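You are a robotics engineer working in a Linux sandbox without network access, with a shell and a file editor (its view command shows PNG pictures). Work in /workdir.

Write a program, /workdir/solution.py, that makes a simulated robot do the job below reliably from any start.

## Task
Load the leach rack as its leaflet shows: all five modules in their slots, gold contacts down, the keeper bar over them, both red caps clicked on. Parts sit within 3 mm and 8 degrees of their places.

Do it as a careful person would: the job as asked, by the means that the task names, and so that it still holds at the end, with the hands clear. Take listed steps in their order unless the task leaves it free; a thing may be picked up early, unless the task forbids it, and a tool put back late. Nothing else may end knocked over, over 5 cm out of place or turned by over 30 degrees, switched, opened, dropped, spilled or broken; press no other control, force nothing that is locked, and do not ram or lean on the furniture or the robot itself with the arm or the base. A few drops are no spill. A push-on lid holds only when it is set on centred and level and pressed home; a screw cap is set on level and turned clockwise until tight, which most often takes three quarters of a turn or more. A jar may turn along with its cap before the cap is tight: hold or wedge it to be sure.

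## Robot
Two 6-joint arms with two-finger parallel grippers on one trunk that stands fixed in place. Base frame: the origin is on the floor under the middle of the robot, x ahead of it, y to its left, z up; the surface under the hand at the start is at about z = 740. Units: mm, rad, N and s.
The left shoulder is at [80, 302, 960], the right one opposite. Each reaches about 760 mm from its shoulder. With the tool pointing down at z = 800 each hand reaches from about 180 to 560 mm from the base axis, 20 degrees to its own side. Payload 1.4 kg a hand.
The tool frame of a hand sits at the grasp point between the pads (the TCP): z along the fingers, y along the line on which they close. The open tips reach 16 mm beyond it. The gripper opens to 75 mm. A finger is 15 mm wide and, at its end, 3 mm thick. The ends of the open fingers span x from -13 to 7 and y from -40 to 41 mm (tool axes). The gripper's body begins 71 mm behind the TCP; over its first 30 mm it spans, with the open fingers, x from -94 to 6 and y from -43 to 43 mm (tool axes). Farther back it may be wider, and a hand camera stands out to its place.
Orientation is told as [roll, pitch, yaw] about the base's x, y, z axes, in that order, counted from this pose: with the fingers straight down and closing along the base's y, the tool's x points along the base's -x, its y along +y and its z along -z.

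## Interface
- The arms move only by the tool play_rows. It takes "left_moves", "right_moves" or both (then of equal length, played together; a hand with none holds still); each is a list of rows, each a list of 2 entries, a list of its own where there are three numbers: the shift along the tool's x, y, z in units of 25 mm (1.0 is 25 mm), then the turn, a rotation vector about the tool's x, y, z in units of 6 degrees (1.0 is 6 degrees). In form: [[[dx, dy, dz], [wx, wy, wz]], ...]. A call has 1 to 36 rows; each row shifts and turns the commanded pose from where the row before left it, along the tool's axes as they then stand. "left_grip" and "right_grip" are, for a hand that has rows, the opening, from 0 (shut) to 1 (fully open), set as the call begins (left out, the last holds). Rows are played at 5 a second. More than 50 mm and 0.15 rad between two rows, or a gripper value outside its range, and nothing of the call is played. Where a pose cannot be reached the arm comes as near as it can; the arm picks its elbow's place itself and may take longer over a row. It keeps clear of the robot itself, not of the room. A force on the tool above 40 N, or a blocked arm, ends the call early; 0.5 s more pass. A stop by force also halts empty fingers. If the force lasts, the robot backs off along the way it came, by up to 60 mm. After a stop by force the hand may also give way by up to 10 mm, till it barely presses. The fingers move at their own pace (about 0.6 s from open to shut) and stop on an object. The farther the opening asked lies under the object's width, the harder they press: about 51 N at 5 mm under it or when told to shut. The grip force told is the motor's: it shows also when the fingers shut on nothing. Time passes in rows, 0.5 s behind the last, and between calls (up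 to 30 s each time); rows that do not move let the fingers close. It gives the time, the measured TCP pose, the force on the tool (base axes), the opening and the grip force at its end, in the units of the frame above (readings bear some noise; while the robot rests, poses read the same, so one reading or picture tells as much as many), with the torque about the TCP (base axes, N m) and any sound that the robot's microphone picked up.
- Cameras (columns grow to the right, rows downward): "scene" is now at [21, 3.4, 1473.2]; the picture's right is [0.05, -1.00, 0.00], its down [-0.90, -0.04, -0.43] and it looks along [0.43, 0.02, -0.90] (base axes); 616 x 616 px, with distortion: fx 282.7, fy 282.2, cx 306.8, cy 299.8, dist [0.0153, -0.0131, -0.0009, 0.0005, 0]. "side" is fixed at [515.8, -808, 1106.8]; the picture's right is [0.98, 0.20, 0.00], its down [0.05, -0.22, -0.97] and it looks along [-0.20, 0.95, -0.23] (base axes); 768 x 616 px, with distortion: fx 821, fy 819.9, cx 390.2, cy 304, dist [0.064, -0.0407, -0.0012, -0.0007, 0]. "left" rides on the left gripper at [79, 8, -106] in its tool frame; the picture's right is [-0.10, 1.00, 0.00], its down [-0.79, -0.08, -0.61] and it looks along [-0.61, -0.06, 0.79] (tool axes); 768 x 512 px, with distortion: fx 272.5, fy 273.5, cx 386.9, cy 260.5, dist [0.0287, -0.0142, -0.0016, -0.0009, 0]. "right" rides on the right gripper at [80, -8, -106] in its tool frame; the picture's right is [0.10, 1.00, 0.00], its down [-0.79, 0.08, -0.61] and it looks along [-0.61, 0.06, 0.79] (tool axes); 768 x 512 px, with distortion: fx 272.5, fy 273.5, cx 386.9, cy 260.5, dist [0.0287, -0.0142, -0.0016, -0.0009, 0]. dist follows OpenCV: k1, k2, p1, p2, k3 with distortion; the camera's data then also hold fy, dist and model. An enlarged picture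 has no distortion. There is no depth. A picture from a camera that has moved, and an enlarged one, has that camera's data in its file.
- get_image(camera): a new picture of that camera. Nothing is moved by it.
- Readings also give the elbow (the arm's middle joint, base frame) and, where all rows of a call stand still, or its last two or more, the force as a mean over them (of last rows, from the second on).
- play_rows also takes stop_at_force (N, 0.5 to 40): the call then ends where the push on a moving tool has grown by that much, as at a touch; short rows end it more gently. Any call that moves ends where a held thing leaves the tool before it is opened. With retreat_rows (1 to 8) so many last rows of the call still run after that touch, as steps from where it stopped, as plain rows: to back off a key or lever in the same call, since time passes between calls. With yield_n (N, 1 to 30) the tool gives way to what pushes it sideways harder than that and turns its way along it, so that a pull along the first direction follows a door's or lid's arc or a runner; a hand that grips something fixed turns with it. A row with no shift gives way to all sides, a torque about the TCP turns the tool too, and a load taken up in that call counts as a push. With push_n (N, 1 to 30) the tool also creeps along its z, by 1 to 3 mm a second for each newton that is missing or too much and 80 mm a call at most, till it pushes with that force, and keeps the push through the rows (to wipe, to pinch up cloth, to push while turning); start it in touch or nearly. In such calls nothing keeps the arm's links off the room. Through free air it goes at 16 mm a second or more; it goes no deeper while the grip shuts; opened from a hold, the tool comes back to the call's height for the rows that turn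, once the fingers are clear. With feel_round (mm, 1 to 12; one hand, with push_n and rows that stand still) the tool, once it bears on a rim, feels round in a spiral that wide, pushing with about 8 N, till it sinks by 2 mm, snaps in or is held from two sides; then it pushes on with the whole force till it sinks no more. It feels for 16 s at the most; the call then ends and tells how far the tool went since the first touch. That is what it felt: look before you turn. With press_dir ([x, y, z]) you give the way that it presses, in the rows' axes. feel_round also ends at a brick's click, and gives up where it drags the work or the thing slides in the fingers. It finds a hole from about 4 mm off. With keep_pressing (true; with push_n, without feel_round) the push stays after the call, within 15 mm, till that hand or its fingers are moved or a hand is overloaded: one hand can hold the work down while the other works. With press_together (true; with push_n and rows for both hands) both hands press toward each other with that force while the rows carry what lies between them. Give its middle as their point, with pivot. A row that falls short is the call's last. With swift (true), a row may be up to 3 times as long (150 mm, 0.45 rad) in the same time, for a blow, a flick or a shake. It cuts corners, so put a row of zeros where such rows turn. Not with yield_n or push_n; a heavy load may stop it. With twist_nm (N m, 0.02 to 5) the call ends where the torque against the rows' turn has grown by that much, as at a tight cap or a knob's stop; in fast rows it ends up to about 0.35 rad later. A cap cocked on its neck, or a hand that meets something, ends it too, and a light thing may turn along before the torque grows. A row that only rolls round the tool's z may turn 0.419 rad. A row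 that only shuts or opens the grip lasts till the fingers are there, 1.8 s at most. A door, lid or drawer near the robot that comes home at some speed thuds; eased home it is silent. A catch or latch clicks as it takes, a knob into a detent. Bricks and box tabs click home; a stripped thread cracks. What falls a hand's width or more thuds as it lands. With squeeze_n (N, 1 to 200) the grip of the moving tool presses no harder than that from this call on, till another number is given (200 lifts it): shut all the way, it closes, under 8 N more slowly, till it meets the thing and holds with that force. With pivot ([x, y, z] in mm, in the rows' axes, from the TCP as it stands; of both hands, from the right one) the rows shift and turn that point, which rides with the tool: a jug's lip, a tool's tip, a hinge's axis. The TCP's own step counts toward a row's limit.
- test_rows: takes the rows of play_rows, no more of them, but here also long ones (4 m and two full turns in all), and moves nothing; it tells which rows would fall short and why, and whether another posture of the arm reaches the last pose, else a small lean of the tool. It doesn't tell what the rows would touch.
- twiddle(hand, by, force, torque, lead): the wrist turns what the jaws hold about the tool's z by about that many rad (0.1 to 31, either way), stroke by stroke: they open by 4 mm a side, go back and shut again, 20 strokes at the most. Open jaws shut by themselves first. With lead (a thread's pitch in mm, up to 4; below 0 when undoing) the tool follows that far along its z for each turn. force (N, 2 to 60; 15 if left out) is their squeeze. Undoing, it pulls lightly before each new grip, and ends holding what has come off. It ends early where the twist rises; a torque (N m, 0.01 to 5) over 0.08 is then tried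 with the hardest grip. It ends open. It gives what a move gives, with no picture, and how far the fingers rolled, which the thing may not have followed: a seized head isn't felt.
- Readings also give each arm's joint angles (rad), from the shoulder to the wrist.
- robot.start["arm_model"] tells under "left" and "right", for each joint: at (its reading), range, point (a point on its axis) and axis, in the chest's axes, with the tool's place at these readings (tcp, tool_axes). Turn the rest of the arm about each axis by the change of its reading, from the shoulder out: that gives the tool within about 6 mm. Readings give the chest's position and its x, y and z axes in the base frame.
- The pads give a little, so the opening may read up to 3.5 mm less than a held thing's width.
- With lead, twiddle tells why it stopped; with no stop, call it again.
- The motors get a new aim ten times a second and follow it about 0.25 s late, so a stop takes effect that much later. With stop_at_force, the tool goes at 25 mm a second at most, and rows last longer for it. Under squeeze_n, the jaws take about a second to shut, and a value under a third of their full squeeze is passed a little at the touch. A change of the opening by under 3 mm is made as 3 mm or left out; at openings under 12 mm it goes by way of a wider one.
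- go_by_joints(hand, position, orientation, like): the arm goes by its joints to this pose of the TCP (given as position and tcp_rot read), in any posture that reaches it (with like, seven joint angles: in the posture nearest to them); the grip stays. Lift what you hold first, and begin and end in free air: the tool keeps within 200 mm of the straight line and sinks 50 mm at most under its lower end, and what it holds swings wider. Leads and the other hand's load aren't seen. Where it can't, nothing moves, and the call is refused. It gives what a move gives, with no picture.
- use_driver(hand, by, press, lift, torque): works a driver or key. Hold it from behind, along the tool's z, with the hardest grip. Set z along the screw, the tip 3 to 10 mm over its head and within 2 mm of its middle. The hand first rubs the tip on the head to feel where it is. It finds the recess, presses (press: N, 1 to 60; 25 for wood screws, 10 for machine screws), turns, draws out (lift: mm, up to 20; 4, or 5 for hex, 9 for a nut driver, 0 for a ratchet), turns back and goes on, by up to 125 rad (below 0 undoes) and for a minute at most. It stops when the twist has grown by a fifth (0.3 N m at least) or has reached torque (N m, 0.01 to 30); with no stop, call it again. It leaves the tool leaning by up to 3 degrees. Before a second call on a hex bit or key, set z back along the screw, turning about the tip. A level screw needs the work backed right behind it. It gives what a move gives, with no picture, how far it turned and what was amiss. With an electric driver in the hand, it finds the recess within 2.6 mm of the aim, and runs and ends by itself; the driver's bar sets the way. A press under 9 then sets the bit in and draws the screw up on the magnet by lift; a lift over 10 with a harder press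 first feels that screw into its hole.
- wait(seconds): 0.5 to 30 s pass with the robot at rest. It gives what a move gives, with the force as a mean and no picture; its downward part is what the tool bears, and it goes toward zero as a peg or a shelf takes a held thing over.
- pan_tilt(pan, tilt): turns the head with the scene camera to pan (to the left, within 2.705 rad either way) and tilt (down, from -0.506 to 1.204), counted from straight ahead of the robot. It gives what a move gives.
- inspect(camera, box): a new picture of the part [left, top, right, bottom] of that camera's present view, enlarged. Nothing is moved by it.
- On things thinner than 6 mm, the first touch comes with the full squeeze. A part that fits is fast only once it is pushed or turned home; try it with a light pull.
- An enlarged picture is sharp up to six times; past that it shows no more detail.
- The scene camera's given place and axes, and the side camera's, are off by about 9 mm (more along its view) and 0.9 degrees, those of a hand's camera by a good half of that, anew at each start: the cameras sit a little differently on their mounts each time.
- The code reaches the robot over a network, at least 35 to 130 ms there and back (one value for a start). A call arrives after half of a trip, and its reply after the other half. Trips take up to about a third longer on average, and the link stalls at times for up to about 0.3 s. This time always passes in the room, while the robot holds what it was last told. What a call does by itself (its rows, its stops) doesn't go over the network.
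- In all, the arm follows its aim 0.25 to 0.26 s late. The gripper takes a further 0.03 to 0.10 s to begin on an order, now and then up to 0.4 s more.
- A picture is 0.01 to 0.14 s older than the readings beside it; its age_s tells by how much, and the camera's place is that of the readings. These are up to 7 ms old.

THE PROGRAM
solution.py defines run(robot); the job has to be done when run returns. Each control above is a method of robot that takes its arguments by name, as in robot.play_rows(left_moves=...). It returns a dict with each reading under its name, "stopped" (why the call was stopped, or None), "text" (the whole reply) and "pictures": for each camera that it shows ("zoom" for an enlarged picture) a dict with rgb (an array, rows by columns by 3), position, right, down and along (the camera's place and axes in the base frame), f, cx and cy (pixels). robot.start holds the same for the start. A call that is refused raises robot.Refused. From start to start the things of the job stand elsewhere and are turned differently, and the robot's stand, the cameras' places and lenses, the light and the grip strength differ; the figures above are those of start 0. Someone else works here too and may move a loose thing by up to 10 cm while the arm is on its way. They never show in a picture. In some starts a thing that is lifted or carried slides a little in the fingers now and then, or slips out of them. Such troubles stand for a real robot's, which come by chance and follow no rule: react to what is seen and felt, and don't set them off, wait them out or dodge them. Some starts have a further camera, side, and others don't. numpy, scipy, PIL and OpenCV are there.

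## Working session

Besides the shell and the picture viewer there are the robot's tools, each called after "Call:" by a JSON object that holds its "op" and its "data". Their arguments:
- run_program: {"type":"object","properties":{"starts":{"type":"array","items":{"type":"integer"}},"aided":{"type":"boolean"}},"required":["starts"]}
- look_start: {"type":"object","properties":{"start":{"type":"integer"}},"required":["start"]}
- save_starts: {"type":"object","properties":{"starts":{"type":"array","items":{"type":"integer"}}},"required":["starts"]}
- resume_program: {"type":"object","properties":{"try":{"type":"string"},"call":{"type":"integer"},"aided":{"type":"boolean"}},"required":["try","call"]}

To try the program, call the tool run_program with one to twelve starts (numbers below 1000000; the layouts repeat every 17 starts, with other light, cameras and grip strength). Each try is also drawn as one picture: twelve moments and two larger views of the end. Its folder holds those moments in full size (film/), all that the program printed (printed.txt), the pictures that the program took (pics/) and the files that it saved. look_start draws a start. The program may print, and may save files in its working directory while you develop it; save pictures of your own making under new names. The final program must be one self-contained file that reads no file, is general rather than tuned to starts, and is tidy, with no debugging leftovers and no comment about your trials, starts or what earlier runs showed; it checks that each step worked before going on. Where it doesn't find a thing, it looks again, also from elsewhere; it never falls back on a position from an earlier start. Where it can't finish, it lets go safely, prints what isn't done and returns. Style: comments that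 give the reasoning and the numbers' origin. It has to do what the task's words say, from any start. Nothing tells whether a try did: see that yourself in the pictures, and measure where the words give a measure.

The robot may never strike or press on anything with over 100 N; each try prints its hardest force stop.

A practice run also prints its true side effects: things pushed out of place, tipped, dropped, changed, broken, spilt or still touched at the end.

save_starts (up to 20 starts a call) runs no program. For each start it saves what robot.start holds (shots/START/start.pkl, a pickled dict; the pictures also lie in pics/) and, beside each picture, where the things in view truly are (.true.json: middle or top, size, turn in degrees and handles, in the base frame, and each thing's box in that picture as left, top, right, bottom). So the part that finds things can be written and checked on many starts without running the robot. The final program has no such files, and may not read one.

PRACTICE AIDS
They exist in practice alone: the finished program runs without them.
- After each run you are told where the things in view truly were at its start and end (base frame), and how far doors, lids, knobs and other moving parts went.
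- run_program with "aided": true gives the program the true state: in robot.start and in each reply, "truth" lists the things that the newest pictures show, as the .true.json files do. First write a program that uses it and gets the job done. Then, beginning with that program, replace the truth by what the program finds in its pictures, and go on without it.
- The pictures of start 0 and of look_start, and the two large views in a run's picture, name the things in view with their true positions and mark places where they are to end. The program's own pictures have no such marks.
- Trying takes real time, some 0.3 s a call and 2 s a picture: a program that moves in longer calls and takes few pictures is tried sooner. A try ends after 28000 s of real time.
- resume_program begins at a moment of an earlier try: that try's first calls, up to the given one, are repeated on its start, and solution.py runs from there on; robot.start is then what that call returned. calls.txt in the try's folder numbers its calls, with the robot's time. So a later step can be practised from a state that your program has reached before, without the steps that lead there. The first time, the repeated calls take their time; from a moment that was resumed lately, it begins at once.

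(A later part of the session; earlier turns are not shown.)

Call:
{"op": "run_program", "data": {"starts": [5001,5002,5003,5004,5005,5006,5007,5008,5009,5010,5011,5012]}}

```text
start 5001: the program ran to its end; ended at 425 s after 244 calls; force stops 0; side effects: none; picture: runs/055_start5001/film.png
truly, at the start (base frame, mm): scrap module middle [540.0, 155.0, 764.0], turned 0.0 degrees; laptop scrap module middle [580.0, -110.0, 763.0], turned 0.0 degrees; scrap module middle [540.0, 200.0, 764.0], turned 0.0 degrees; laptop scrap module middle [580.0, -155.0, 763.0], turned 0.0 degrees; scrap module middle [540.0, 245.0, 764.0], turned 0.0 degrees; keeper bar middle [462.0, -157.0, 762.0], turned -50.0 degrees; post cap middle [424.0, -73.0, 756.0], turned 140.0 degrees; post cap middle [669.0, -88.0, 756.0], turned -89.0 degrees; folded scrub top middle [559.0, -424.0, 769.0], turned -89.0 degrees; folded scrub top middle [576.0, -419.0, 749.0], turned -91.0 degrees; rack kit board middle [540.0, 20.0, 749.0], turned -90.0 degrees; leach rack middle [570.0, 20.0, 776.0], turned -90.0 degrees
truly, at the end (base frame, mm): scrap module middle [578.0, 19.0, 771.0], turned -92.0 degrees; laptop scrap module middle [512.0, 21.0, 771.0], turned 89.0 degrees; scrap module middle [490.0, 21.0, 771.0], turned -91.0 degrees; laptop scrap module middle [556.0, 20.0, 771.0], turned 89.0 degrees; scrap module middle [534.0, 21.0, 771.0], turned -91.0 degrees; keeper bar middle [535.0, 20.0, 801.0], turned -91.0 degrees; post cap middle [602.0, 19.0, 804.0], turned 158.0 degrees; post cap middle [466.0, 22.0, 804.0], turned -119.0 degrees; folded scrub top middle [559.0, -424.0, 769.0], turned -89.0 degrees; blue scrub top middle [571.0, 485.0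, 758.0], its own corners (two of the hem, then the upper outer ends) [[487.0, 681.0, 742.0], [354.0, 330.0, 741.0], [662.0, 263.0, 740.0], [631.0, 763.0, 747.0]], the middle of its top edge [685.0, 485.0, 752.0], 38% lying open; folded scrub top middle [576.0, -419.0, 749.0], turned -91.0 degrees
The rack is loaded: five modules, the keeper bar and both caps.

start 5002: the program ran to its end; ended at 385 s after 227 calls; force stops 0; side effects: none; picture: runs/055_start5002/film.png
truly, at the start (base frame, mm): scrap module middle [440.0, 155.0, 764.0], turned 0.0 degrees; laptop scrap module middle [480.0, -110.0, 763.0], turned 0.0 degrees; scrap module middle [440.0, 200.0, 764.0], turned 0.0 degrees; laptop scrap module middle [480.0, -155.0, 763.0], turned 0.0 degrees; scrap module middle [440.0, 245.0, 764.0], turned 0.0 degrees; keeper bar middle [440.0, -208.0, 762.0], turned 86.0 degrees; post cap middle [402.0, -157.0, 756.0], turned 174.0 degrees; post cap middle [308.0, -21.0, 756.0], turned 44.0 degrees; folded scrub top middle [459.0, -424.0, 769.0], turned -89.0 degrees; folded scrub top middle [476.0, -419.0, 749.0], turned -91.0 degrees; rack kit board middle [440.0, 20.0, 749.0], turned -90.0 degrees; leach rack middle [470.0, 20.0, 776.0], turned -90.0 degrees; blue scrub top middle [470.0, 485.0, 758.0], its own corners (two of the hem, then the upper outer ends) [[387.0, 681.0, 742.0], [254.0, 330.0, 741.0], [562.0, 264.0, 741.0], [531.0, 763.0, 747.0]], the middle of its top edge [585.0, 486.0, 752.0], 38% lying open
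truly, at the end (base frame, mm): scrap module middle [515.0, 20.0, 771.0], turned -90.0 degrees; laptop scrap module middle [493.0, 20.0, 771.0], turned 90.0 degrees; scrap module middle [471.0, 19.0, 771.0], turned -90.0 degrees; laptop scrap module middle [449.0, 21.0, 771.0], turned 90.0 degrees; scrap module middle [427.0, 21.0, 771.0], turned -90.0 degrees; keeper bar middle [471.0, 19.0, 801.0], turned 90.0 degrees; post cap middle [402.0, 20.0, 804.0], turned 151.0 degrees; post cap middle [538.0, 20.0, 804.0], turned 150.0 degrees; folded scrub top middle [459.0, -424.0, 769.0], turned -89.0 degrees; folded scrub top middle [476.0, -419.0, 749.0], turned -91.0 degrees; blue scrub top middle [470.0, 485.0, 758.0], its own corners (two of the hem, then the upper outer ends) [[387.0, 681.0, 742.0], [254.0, 330.0, 741.0], [562.0, 264.0, 740.0], [531.0, 763.0, 747.0]], the middle of its top edge [585.0, 486.0, 752.0], 38% lying open
The rack is loaded: five modules, the keeper bar and both caps.

start 5003: the program ran to its end; ended at 357 s after 209 calls; force stops 0; side effects: none; picture: runs/055_start5003/film.png
truly, at the start (base frame, mm): scrap module middle [490.0, 55.0, 764.0], turned 0.0 degrees; laptop scrap module middle [530.0, -210.0, 763.0], turned 0.0 degrees; scrap module middle [490.0, 100.0, 764.0], turned 0.0 degrees; laptop scrap module middle [530.0, -255.0, 763.0], turned 0.0 degrees; scrap module middle [490.0, 145.0, 764.0], turned 0.0 degrees; keeper bar middle [520.0, -312.0, 762.0], turned -90.0 degrees; post cap middle [361.0, -302.0, 756.0], turned -145.0 degrees; post cap middle [414.0, -37.0, 757.0], turned 154.0 degrees; rack kit board middle [490.0, -80.0, 749.0], turned -90.0 degrees; leach rack middle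 [520.0, -80.0, 776.0], turned -90.0 degrees; blue scrub top middle [520.0, 385.0, 758.0], its own corners (two of the hem, then the upper outer ends) [[437.0, 581.0, 742.0], [304.0, 230.0, 741.0], [613.0, 164.0, 741.0], [581.0, 663.0, 747.0]], the middle of its top edge [635.0, 385.0, 752.0], 38% lying open
truly, at the end (base frame, mm): scrap module middle [564.0, -80.0, 772.0], turned 90.0 degrees; laptop scrap module middle [498.0, -80.0, 772.0], turned 90.0 degrees; scrap module middle [520.0, -80.0, 772.0], turned 90.0 degrees; laptop scrap module middle [542.0, -81.0, 772.0], turned 90.0 degrees; scrap module middle [476.0, -81.0, 772.0], turned -90.0 degrees; keeper bar middle [520.0, -80.0, 802.0], turned -90.0 degrees; post cap middle [452.0, -80.0, 804.0], turned 173.0 degrees; post cap middle [588.0, -80.0, 804.0], turned -175.0 degrees; folded scrub top middle [509.0, -524.0, 769.0], turned -89.0 degrees; blue scrub top middle [520.0, 385.0, 758.0], its own corners (two of the hem, then the upper outer ends) [[437.0, 581.0, 742.0], [304.0, 230.0, 741.0], [613.0, 164.0, 740.0], [581.0, 663.0, 747.0]], the middle of its top edge [635.0, 385.0, 752.0], 38% lying open; folded scrub top middle [526.0, -519.0, 749.0], turned -91.0 degrees
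The rack is loaded: five modules, the keeper bar and both caps.

start 5004: the program ran to its end; ended at 341 s after 203 calls; force stops 0; side effects: none; picture: runs/055_start5004/film.png
truly, at the start (base frame, mm): scrap module middle [390.0, 55.0, 764.0], turned 0.0 degrees; laptop scrap module middle [430.0, -210.0, 763.0], turned 0.0 degrees; scrap module middle [390.0, 100.0, 764.0], turned 0.0 degrees; laptop scrap module middle [430.0, -255.0, 763.0], turned 0.0 degrees; scrap module middle [390.0, 145.0, 764.0], turned 0.0 degrees; keeper bar middle [420.0, -312.0, 762.0], turned -90.0 degrees; post cap middle [307.0, -83.0, 756.0], turned -99.0 degrees; post cap middle [492.0, 23.0, 757.0], turned 171.0 degrees; rack kit board middle [390.0, -80.0, 749.0], turned -90.0 degrees; leach rack middle [420.0, -80.0, 776.0], turned -90.0 degrees; blue scrub top middle [420.0, 385.0, 758.0], its own corners (two of the hem, then the upper outer ends) [[337.0, 581.0, 742.0], [204.0, 230.0, 741.0], [513.0, 164.0, 741.0], [481.0, 663.0, 747.0]], the middle of its top edge [535.0, 385.0, 752.0], 38% lying open
truly, at the end (base frame, mm): scrap module middle [464.0, -80.0, 771.0], turned 90.0 degrees; laptop scrap module middle [442.0, -81.0, 771.0], turned 90.0 degrees; scrap module middle [420.0, -80.0, 771.0], turned 90.0 degrees; laptop scrap module middle [398.0, -80.0, 771.0], turned 90.0 degrees; scrap module middle [376.0, -81.0, 771.0], turned -90.0 degrees; keeper bar middle [421.0, -80.0, 801.0], turned -90.0 degrees; post cap middle [352.0, -80.0, 804.0], turned -156.0 degrees; post cap middle [488.0, -80.0, 804.0], turned 170.0 degrees; folded scrub top middle [409.0, -524.0, 769.0], turned -89.0 degrees; folded scrub top middle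 [426.0, -519.0, 749.0], turned -91.0 degrees; blue scrub top middle [420.0, 385.0, 758.0], its own corners (two of the hem, then the upper outer ends) [[337.0, 581.0, 742.0], [204.0, 230.0, 741.0], [512.0, 163.0, 740.0], [481.0, 663.0, 747.0]], the middle of its top edge [535.0, 385.0, 752.0], 38% lying open; rack kit board middle [390.0, -80.0, 749.0], turned -90.0 degrees; leach rack middle [420.0, -80.0, 776.0], turned -90.0 degrees
The rack is loaded: five modules, the keeper bar and both caps.

start 5005: the program ran to its end; ended at 345 s after 199 calls; force stops 0; side effects: none; picture: runs/055_start5005/film.png
truly, at the start (base frame, mm): scrap module middle [390.0, 55.0, 764.0], turned 0.0 degrees; laptop scrap module middle [430.0, -210.0, 763.0], turned 0.0 degrees; scrap module middle [390.0, 100.0, 764.0], turned 0.0 degrees; laptop scrap module middle [430.0, -255.0, 763.0], turned 0.0 degrees; scrap module middle [390.0, 145.0, 764.0], turned 0.0 degrees; keeper bar middle [420.0, -312.0, 762.0], turned -90.0 degrees; post cap middle [512.0, 20.0, 757.0], turned 178.0 degrees; post cap middle [305.0, 2.0, 757.0], turned 110.0 degrees; rack kit board middle [390.0, -80.0, 749.0], turned -90.0 degrees; leach rack middle [420.0, -80.0, 776.0], turned -90.0 degrees; blue scrub top middle [420.0, 385.0, 758.0], its own corners (two of the hem, then the upper outer ends) [[337.0, 581.0, 742.0], [204.0, 230.0, 741.0], [513.0, 164.0, 741.0], [481.0, 663.0, 747.0]], the middle of its top edge [535.0, 385.0, 752.0], 38% lying open; leach rack leaflet middle [641.0, -70.0, 873.0], turned -89.0 degrees
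truly, at the end (base frame, mm): scrap module middle [464.0, -81.0, 771.0], turned 90.0 degrees; laptop scrap module middle [442.0, -81.0, 771.0], turned 90.0 degrees; scrap module middle [420.0, -81.0, 771.0], turned 90.0 degrees; laptop scrap module middle [398.0, -81.0, 771.0], turned 90.0 degrees; scrap module middle [376.0, -81.0, 771.0], turned -90.0 degrees; keeper bar middle [420.0, -81.0, 801.0], turned -90.0 degrees; post cap middle [352.0, -80.0, 804.0], turned 175.0 degrees; post cap middle [488.0, -80.0, 804.0], turned 108.0 degrees; blue scrub top middle [420.0, 385.0, 758.0], its own corners (two of the hem, then the upper outer ends) [[337.0, 581.0, 742.0], [204.0, 230.0, 741.0], [512.0, 163.0, 740.0], [481.0, 663.0, 747.0]], the middle of its top edge [535.0, 385.0, 752.0], 38% lying open; folded scrub top middle [409.0, -524.0, 769.0], turned -89.0 degrees; folded scrub top middle [426.0, -519.0, 749.0], turned -91.0 degrees; green scrub top middle [667.0, 404.0, 757.0], its own corners (two of the hem, then the upper outer ends) [[889.0, 212.0, 742.0], [825.0, 588.0, 742.0], [562.0, 677.0, 747.0], [575.0, 200.0, 744.0]], the middle of its top edge [552.0, 414.0, 742.0], 37% lying open; rack kit board middle [390.0, -80.0, 749.0], turned -90.0 degrees; leach rack middle [420.0, -80.0, 776.0], turned -90.0 degrees
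The rack is loaded: five modules, the keeper bar and both caps.

start 5006: the program ran to its end; ended at 353 s after 216 calls; force stops 0; side effects: none; picture: runs/055_start5006/film.png
truly, at the start (base frame, mm): scrap module middle [440.0, 205.0, 764.0], turned 0.0 degrees; laptop scrap module middle [480.0, -60.0, 763.0], turned 0.0 degrees; scrap module middle [440.0, 250.0, 764.0], turned 0.0 degrees; laptop scrap module middle [480.0, -105.0, 763.0], turned 0.0 degrees; scrap module middle [440.0, 295.0, 764.0], turned 0.0 degrees; keeper bar middle [303.0, 108.0, 762.0], turned -139.0 degrees; post cap middle [539.0, 208.0, 757.0], turned 136.0 degrees; post cap middle [565.0, -58.0, 756.0], turned 44.0 degrees; folded scrub top middle [459.0, -374.0, 769.0], turned -89.0 degrees; folded scrub top middle [476.0, -369.0, 749.0], turned -91.0 degrees; rack kit board middle [440.0, 70.0, 749.0], turned -90.0 degrees; leach rack middle [470.0, 70.0, 776.0], turned -90.0 degrees; blue scrub top middle [470.0, 535.0, 758.0], its own corners (two of the hem, then the upper outer ends) [[387.0, 731.0, 742.0], [254.0, 380.0, 741.0], [563.0, 314.0, 741.0], [531.0, 813.0, 747.0]], the middle of its top edge [585.0, 535.0, 752.0], 38% lying open
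truly, at the end (base frame, mm): scrap module middle [514.0, 70.0, 772.0], turned -90.0 degrees; laptop scrap module middle [492.0, 71.0, 772.0], turned -90.0 degrees; scrap module middle [470.0, 70.0, 772.0], turned -90.0 degrees; laptop scrap module middle [448.0, 70.0, 772.0], turned 90.0 degrees; scrap module middle [426.0, 69.0, 772.0], turned -90.0 degrees; keeper bar middle [471.0, 70.0, 802.0], turned -90.0 degrees; post cap middle [538.0, 70.0, 804.0], turned 116.0 degrees; post cap middle [402.0, 70.0, 804.0], turned 139.0 degrees; folded scrub top middle [459.0, -374.0, 769.0], turned -89.0 degrees; blue scrub top middle [470.0, 535.0, 758.0], its own corners (two of the hem, then the upper outer ends) [[387.0, 731.0, 742.0], [254.0, 380.0, 741.0], [563.0, 314.0, 740.0], [531.0, 813.0, 747.0]], the middle of its top edge [585.0, 535.0, 752.0], 38% lying open; folded scrub top middle [476.0, -369.0, 749.0], turned -91.0 degrees
The rack is loaded: five modules, the keeper bar and both caps.

start 5007: the program ran to its end; ended at 348 s after 201 calls; force stops 0; side effects: none; picture: runs/055_start5007/film.png
truly, at the start (base frame, mm): scrap module middle [440.0, 155.0, 764.0], turned 0.0 degrees; laptop scrap module middle [480.0, -110.0, 763.0], turned 0.0 degrees; scrap module middle [440.0, 200.0, 764.0], turned 0.0 degrees; laptop scrap module middle [480.0, -155.0, 763.0], turned 0.0 degrees; scrap module middle [440.0, 245.0, 764.0], turned 0.0 degrees; keeper bar middle [470.0, -212.0, 762.0], turned -90.0 degrees; post cap middle [346.0, 58.0, 757.0], turned 60.0 degrees; post cap middle [359.0, 8.0, 756.0], turned -62.0 degrees; rack kit board middle [440.0, 20.0, 749.0], turned -90.0 degrees; leach rack middle [470.0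, 20.0, 776.0], turned -90.0 degrees; blue scrub top middle [470.0, 485.0, 758.0], its own corners (two of the hem, then the upper outer ends) [[387.0, 681.0, 742.0], [254.0, 330.0, 741.0], [563.0, 264.0, 741.0], [531.0, 763.0, 747.0]], the middle of its top edge [585.0, 486.0, 752.0], 38% lying open
truly, at the end (base frame, mm): scrap module middle [514.0, 19.0, 771.0], turned -90.0 degrees; laptop scrap module middle [492.0, 19.0, 771.0], turned 90.0 degrees; scrap module middle [470.0, 19.0, 771.0], turned -90.0 degrees; laptop scrap module middle [448.0, 20.0, 771.0], turned 90.0 degrees; scrap module middle [426.0, 19.0, 771.0], turned -90.0 degrees; keeper bar middle [470.0, 20.0, 801.0], turned -90.0 degrees; post cap middle [402.0, 20.0, 804.0], turned 119.0 degrees; post cap middle [538.0, 20.0, 804.0], turned -92.0 degrees; folded scrub top middle [459.0, -424.0, 769.0], turned -89.0 degrees; blue scrub top middle [470.0, 485.0, 758.0], its own corners (two of the hem, then the upper outer ends) [[387.0, 681.0, 742.0], [254.0, 330.0, 741.0], [562.0, 264.0, 740.0], [531.0, 763.0, 747.0]], the middle of its top edge [585.0, 486.0, 752.0], 38% lying open; folded scrub top middle [476.0, -419.0, 749.0], turned -91.0 degrees
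The rack is loaded: five modules, the keeper bar and both caps.

start 5008: the program ran to its end; ended at 377 s after 224 calls; force stops 0; side effects: none; picture: runs/055_start5008/film.png
truly, at the start (base frame, mm): scrap module middle [440.0, 105.0, 764.0], turned 0.0 degrees; laptop scrap module middle [480.0, -160.0, 763.0], turned 0.0 degrees; scrap module middle [440.0, 150.0, 764.0], turned 0.0 degrees; laptop scrap module middle [480.0, -205.0, 763.0], turned 0.0 degrees; scrap module middle [440.0, 195.0, 764.0], turned 0.0 degrees; keeper bar middle [492.0, -263.0, 762.0], turned 99.0 degrees; post cap middle [354.0, -85.0, 756.0], turned -126.0 degrees; post cap middle [362.0, -148.0, 756.0], turned -117.0 degrees; rack kit board middle [440.0, -30.0, 749.0], turned -90.0 degrees; leach rack middle [470.0, -30.0, 776.0], turned -90.0 degrees; blue scrub top middle [470.0, 435.0, 758.0], its own corners (two of the hem, then the upper outer ends) [[387.0, 631.0, 742.0], [254.0, 280.0, 741.0], [563.0, 214.0, 741.0], [531.0, 713.0, 747.0]], the middle of its top edge [585.0, 436.0, 752.0], 38% lying open
truly, at the end (base frame, mm): scrap module middle [514.0, -30.0, 771.0], turned 90.0 degrees; laptop scrap module middle [492.0, -31.0, 771.0], turned 90.0 degrees; scrap module middle [470.0, -31.0, 771.0], turned -90.0 degrees; laptop scrap module middle [448.0, -31.0, 771.0], turned 90.0 degrees; scrap module middle [426.0, -30.0, 771.0], turned -90.0 degrees; keeper bar middle [470.0, -31.0, 801.0], turned 90.0 degrees; post cap middle [538.0, -30.0, 804.0], turned -64.0 degrees; post cap middle [402.0, -30.0, 804.0], turned -49.0 degrees; folded scrub top middle [459.0, -474.0, 769.0], turned -89.0 degrees; blue scrub top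 middle [470.0, 435.0, 758.0], its own corners (two of the hem, then the upper outer ends) [[387.0, 631.0, 742.0], [254.0, 280.0, 741.0], [562.0, 214.0, 740.0], [531.0, 713.0, 747.0]], the middle of its top edge [585.0, 436.0, 752.0], 38% lying open; folded scrub top middle [476.0, -469.0, 749.0], turned -91.0 degrees
The rack is loaded: five modules, the keeper bar and both caps.

start 5009: the program ran to its end; ended at 414 s after 251 calls; force stops 0; side effects: none; picture: runs/055_start5009/film.png
truly, at the start (base frame, mm): scrap module middle [490.0, 105.0, 764.0], turned 0.0 degrees; laptop scrap module middle [530.0, -160.0, 763.0], turned 0.0 degrees; scrap module middle [490.0, 150.0, 764.0], turned 0.0 degrees; laptop scrap module middle [530.0, -205.0, 763.0], turned 0.0 degrees; scrap module middle [490.0, 195.0, 764.0], turned 0.0 degrees; keeper bar middle [356.0, -128.0, 762.0], turned 15.0 degrees; post cap middle [457.0, -200.0, 756.0], turned 125.0 degrees; post cap middle [340.0, -261.0, 748.0], turned -123.0 degrees; folded scrub top middle [509.0, -474.0, 769.0], turned -89.0 degrees; folded scrub top middle [526.0, -469.0, 749.0], turned -91.0 degrees; rack kit board middle [490.0, -30.0, 749.0], turned -90.0 degrees; leach rack middle [520.0, -30.0, 776.0], turned -90.0 degrees; blue scrub top middle [520.0, 435.0, 758.0], its own corners (two of the hem, then the upper outer ends) [[437.0, 631.0, 742.0], [304.0, 280.0, 741.0], [613.0, 214.0, 741.0], [581.0, 713.0, 747.0]], the middle of its top edge [635.0, 435.0, 752.0], 38% lying open
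truly, at the end (base frame, mm): scrap module middle [533.0, -33.0, 771.0], turned 90.0 degrees; laptop scrap module middle [467.0, -33.0, 771.0], turned 90.0 degrees; scrap module middle [489.0, -32.0, 771.0], turned -91.0 degrees; laptop scrap module middle [511.0, -33.0, 771.0], turned 89.0 degrees; scrap module middle [445.0, -32.0, 771.0], turned -90.0 degrees; keeper bar middle [490.0, -33.0, 801.0], turned -90.0 degrees; post cap middle [557.0, -33.0, 804.0], turned 50.0 degrees; post cap middle [421.0, -32.0, 804.0], turned -76.0 degrees; folded scrub top middle [509.0, -474.0, 769.0], turned -89.0 degrees; blue scrub top middle [520.0, 435.0, 758.0], its own corners (two of the hem, then the upper outer ends) [[437.0, 631.0, 742.0], [304.0, 280.0, 741.0], [612.0, 213.0, 740.0], [581.0, 713.0, 747.0]], the middle of its top edge [635.0, 435.0, 752.0], 38% lying open; folded scrub top middle [526.0, -469.0, 749.0], turned -91.0 degrees
The rack is loaded: five modules, the keeper bar and both caps.

start 5010: the program ran to its end; ended at 341 s after 200 calls; force stops 0; side effects: none; picture: runs/055_start5010/film.png
truly, at the start (base frame, mm): scrap module middle [440.0, 205.0, 764.0], turned 0.0 degrees; laptop scrap module middle [480.0, -60.0, 763.0], turned 0.0 degrees; scrap module middle [440.0, 250.0, 764.0], turned 0.0 degrees; laptop scrap module middle [480.0, -105.0, 763.0], turned 0.0 degrees; scrap module middle [440.0, 295.0, 764.0], turned 0.0 degrees; keeper bar middle [306.0, -59.0, 762.0], turned 175.0 degrees; post cap middle [558.0, -102.0, 756.0], turned 65.0 degrees; post cap middle [525.0, -153.0, 756.0], turned 80.0 degrees; folded scrub top middle [459.0, -374.0, 769.0], turned -89.0 degrees; folded scrub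 top middle [476.0, -369.0, 749.0], turned -91.0 degrees; rack kit board middle [440.0, 70.0, 749.0], turned -90.0 degrees; leach rack middle [470.0, 70.0, 776.0], turned -90.0 degrees; blue scrub top middle [470.0, 535.0, 758.0], its own corners (two of the hem, then the upper outer ends) [[387.0, 731.0, 742.0], [254.0, 380.0, 741.0], [562.0, 314.0, 741.0], [531.0, 813.0, 747.0]], the middle of its top edge [585.0, 536.0, 752.0], 38% lying open; leach rack leaflet middle [704.0, 29.0, 873.0], turned -92.0 degrees
truly, at the end (base frame, mm): scrap module middle [514.0, 69.0, 771.0], turned -90.0 degrees; laptop scrap module middle [492.0, 70.0, 771.0], turned -90.0 degrees; scrap module middle [470.0, 70.0, 771.0], turned -90.0 degrees; laptop scrap module middle [448.0, 69.0, 771.0], turned 90.0 degrees; scrap module middle [426.0, 70.0, 771.0], turned -90.0 degrees; keeper bar middle [470.0, 70.0, 801.0], turned -90.0 degrees; post cap middle [538.0, 70.0, 804.0], turned 101.0 degrees; post cap middle [402.0, 70.0, 804.0], turned 84.0 degrees; folded scrub top middle [459.0, -374.0, 769.0], turned -89.0 degrees; folded scrub top middle [476.0, -369.0, 749.0], turned -91.0 degrees; blue scrub top middle [470.0, 535.0, 758.0], its own corners (two of the hem, then the upper outer ends) [[387.0, 731.0, 742.0], [254.0, 380.0, 741.0], [562.0, 314.0, 740.0], [531.0, 813.0, 747.0]], the middle of its top edge [585.0, 536.0, 752.0], 38% lying open
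The rack is loaded: five modules, the keeper bar and both caps.

start 5011: the program ran to its end; ended at 368 s after 216 calls; force stops 0; side effects: none; picture: runs/055_start5011/film.png
truly, at the start (base frame, mm): scrap module middle [390.0, 105.0, 764.0], turned 0.0 degrees; laptop scrap module middle [430.0, -160.0, 763.0], turned 0.0 degrees; scrap module middle [390.0, 150.0, 764.0], turned 0.0 degrees; laptop scrap module middle [430.0, -205.0, 763.0], turned 0.0 degrees; scrap module middle [390.0, 195.0, 764.0], turned 0.0 degrees; keeper bar middle [420.0, -262.0, 762.0], turned -90.0 degrees; post cap middle [286.0, -151.0, 756.0], turned -66.0 degrees; post cap middle [237.0, -111.0, 748.0], turned 97.0 degrees; rack kit board middle [390.0, -30.0, 749.0], turned -90.0 degrees; leach rack middle [420.0, -30.0, 776.0], turned -90.0 degrees; blue scrub top middle [420.0, 435.0, 758.0], its own corners (two of the hem, then the upper outer ends) [[337.0, 631.0, 742.0], [204.0, 280.0, 741.0], [513.0, 214.0, 741.0], [481.0, 713.0, 747.0]], the middle of its top edge [535.0, 436.0, 752.0], 38% lying open; leach rack leaflet middle [661.0, -12.0, 873.0], turned -89.0 degrees; folded scrub top middle [409.0, -474.0, 769.0], turned -89.0 degrees; folded scrub top middle [426.0, -469.0, 749.0], turned -91.0 degrees
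truly, at the end (base frame, mm): scrap module middle [464.0, -31.0, 772.0], turned 90.0 degrees; laptop scrap module middle [442.0, -31.0, 772.0], turned 90.0 degrees; scrap module middle [420.0, -31.0, 772.0], turned -90.0 degrees; laptop scrap module middle [398.0, -31.0, 772.0], turned 90.0 degrees; scrap module middle [376.0, -30.0, 772.0], turned -90.0 degrees; keeper bar middle [421.0, -31.0, 802.0], turned -90.0 degrees; post cap middle [488.0, -30.0, 804.0], turned -136.0 degrees; post cap middle [352.0, -30.0, 804.0], turned 112.0 degrees; folded scrub top middle [409.0, -474.0, 769.0], turned -89.0 degrees; folded scrub top middle [426.0, -469.0, 749.0], turned -91.0 degrees; blue scrub top middle [420.0, 435.0, 758.0], its own corners (two of the hem, then the upper outer ends) [[337.0, 631.0, 742.0], [204.0, 280.0, 741.0], [512.0, 214.0, 740.0], [481.0, 713.0, 747.0]], the middle of its top edge [535.0, 436.0, 752.0], 38% lying open
The rack is loaded: five modules, the keeper bar and both caps.

start 5012: the program ran to its end; ended at 346 s after 199 calls; force stops 0; side effects: none; picture: runs/055_start5012/film.png
truly, at the start (base frame, mm): scrap module middle [440.0, 5.0, 764.0], turned 0.0 degrees; laptop scrap module middle [480.0, -260.0, 763.0], turned 0.0 degrees; scrap module middle [440.0, 50.0, 764.0], turned 0.0 degrees; laptop scrap module middle [480.0, -305.0, 763.0], turned 0.0 degrees; scrap module middle [440.0, 95.0, 764.0], turned 0.0 degrees; keeper bar middle [470.0, -362.0, 762.0], turned -90.0 degrees; post cap middle [329.0, 43.0, 757.0], turned -137.0 degrees; post cap middle [551.0, -309.0, 756.0], turned -28.0 degrees; folded scrub top middle [459.0, -574.0, 769.0], turned -89.0 degrees; folded scrub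 top middle [476.0, -569.0, 749.0], turned -91.0 degrees; blue scrub top middle [470.0, 335.0, 758.0], its own corners (two of the hem, then the upper outer ends) [[387.0, 531.0, 742.0], [254.0, 180.0, 741.0], [563.0, 114.0, 741.0], [531.0, 613.0, 747.0]], the middle of its top edge [585.0, 336.0, 752.0], 38% lying open; rack kit board middle [440.0, -130.0, 749.0], turned -90.0 degrees; leach rack middle [470.0, -130.0, 776.0], turned -90.0 degrees
truly, at the end (base frame, mm): scrap module middle [515.0, -130.0, 772.0], turned 90.0 degrees; laptop scrap module middle [448.0, -130.0, 772.0], turned 90.0 degrees; scrap module middle [470.0, -130.0, 772.0], turned 90.0 degrees; laptop scrap module middle [492.0, -130.0, 772.0], turned 90.0 degrees; scrap module middle [427.0, -130.0, 772.0], turned 90.0 degrees; keeper bar middle [471.0, -130.0, 802.0], turned -90.0 degrees; post cap middle [538.0, -130.0, 804.0], turned 159.0 degrees; post cap middle [402.0, -130.0, 804.0], turned -6.0 degrees; blue scrub top middle [470.0, 335.0, 758.0], its own corners (two of the hem, then the upper outer ends) [[387.0, 531.0, 742.0], [254.0, 180.0, 741.0], [562.0, 114.0, 740.0], [531.0, 613.0, 747.0]], the middle of its top edge [585.0, 336.0, 752.0], 38% lying open; folded scrub top middle [459.0, -574.0, 769.0], turned -89.0 degrees; folded scrub top middle [476.0, -569.0, 749.0], turned -91.0 degrees; rack kit board middle [440.0, -130.0, 750.0], turned -90.0 degrees; leach rack middle [470.0, -130.0, 777.0], turned -90.0 degrees
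The rack is loaded: five modules, the keeper bar and both caps.
```

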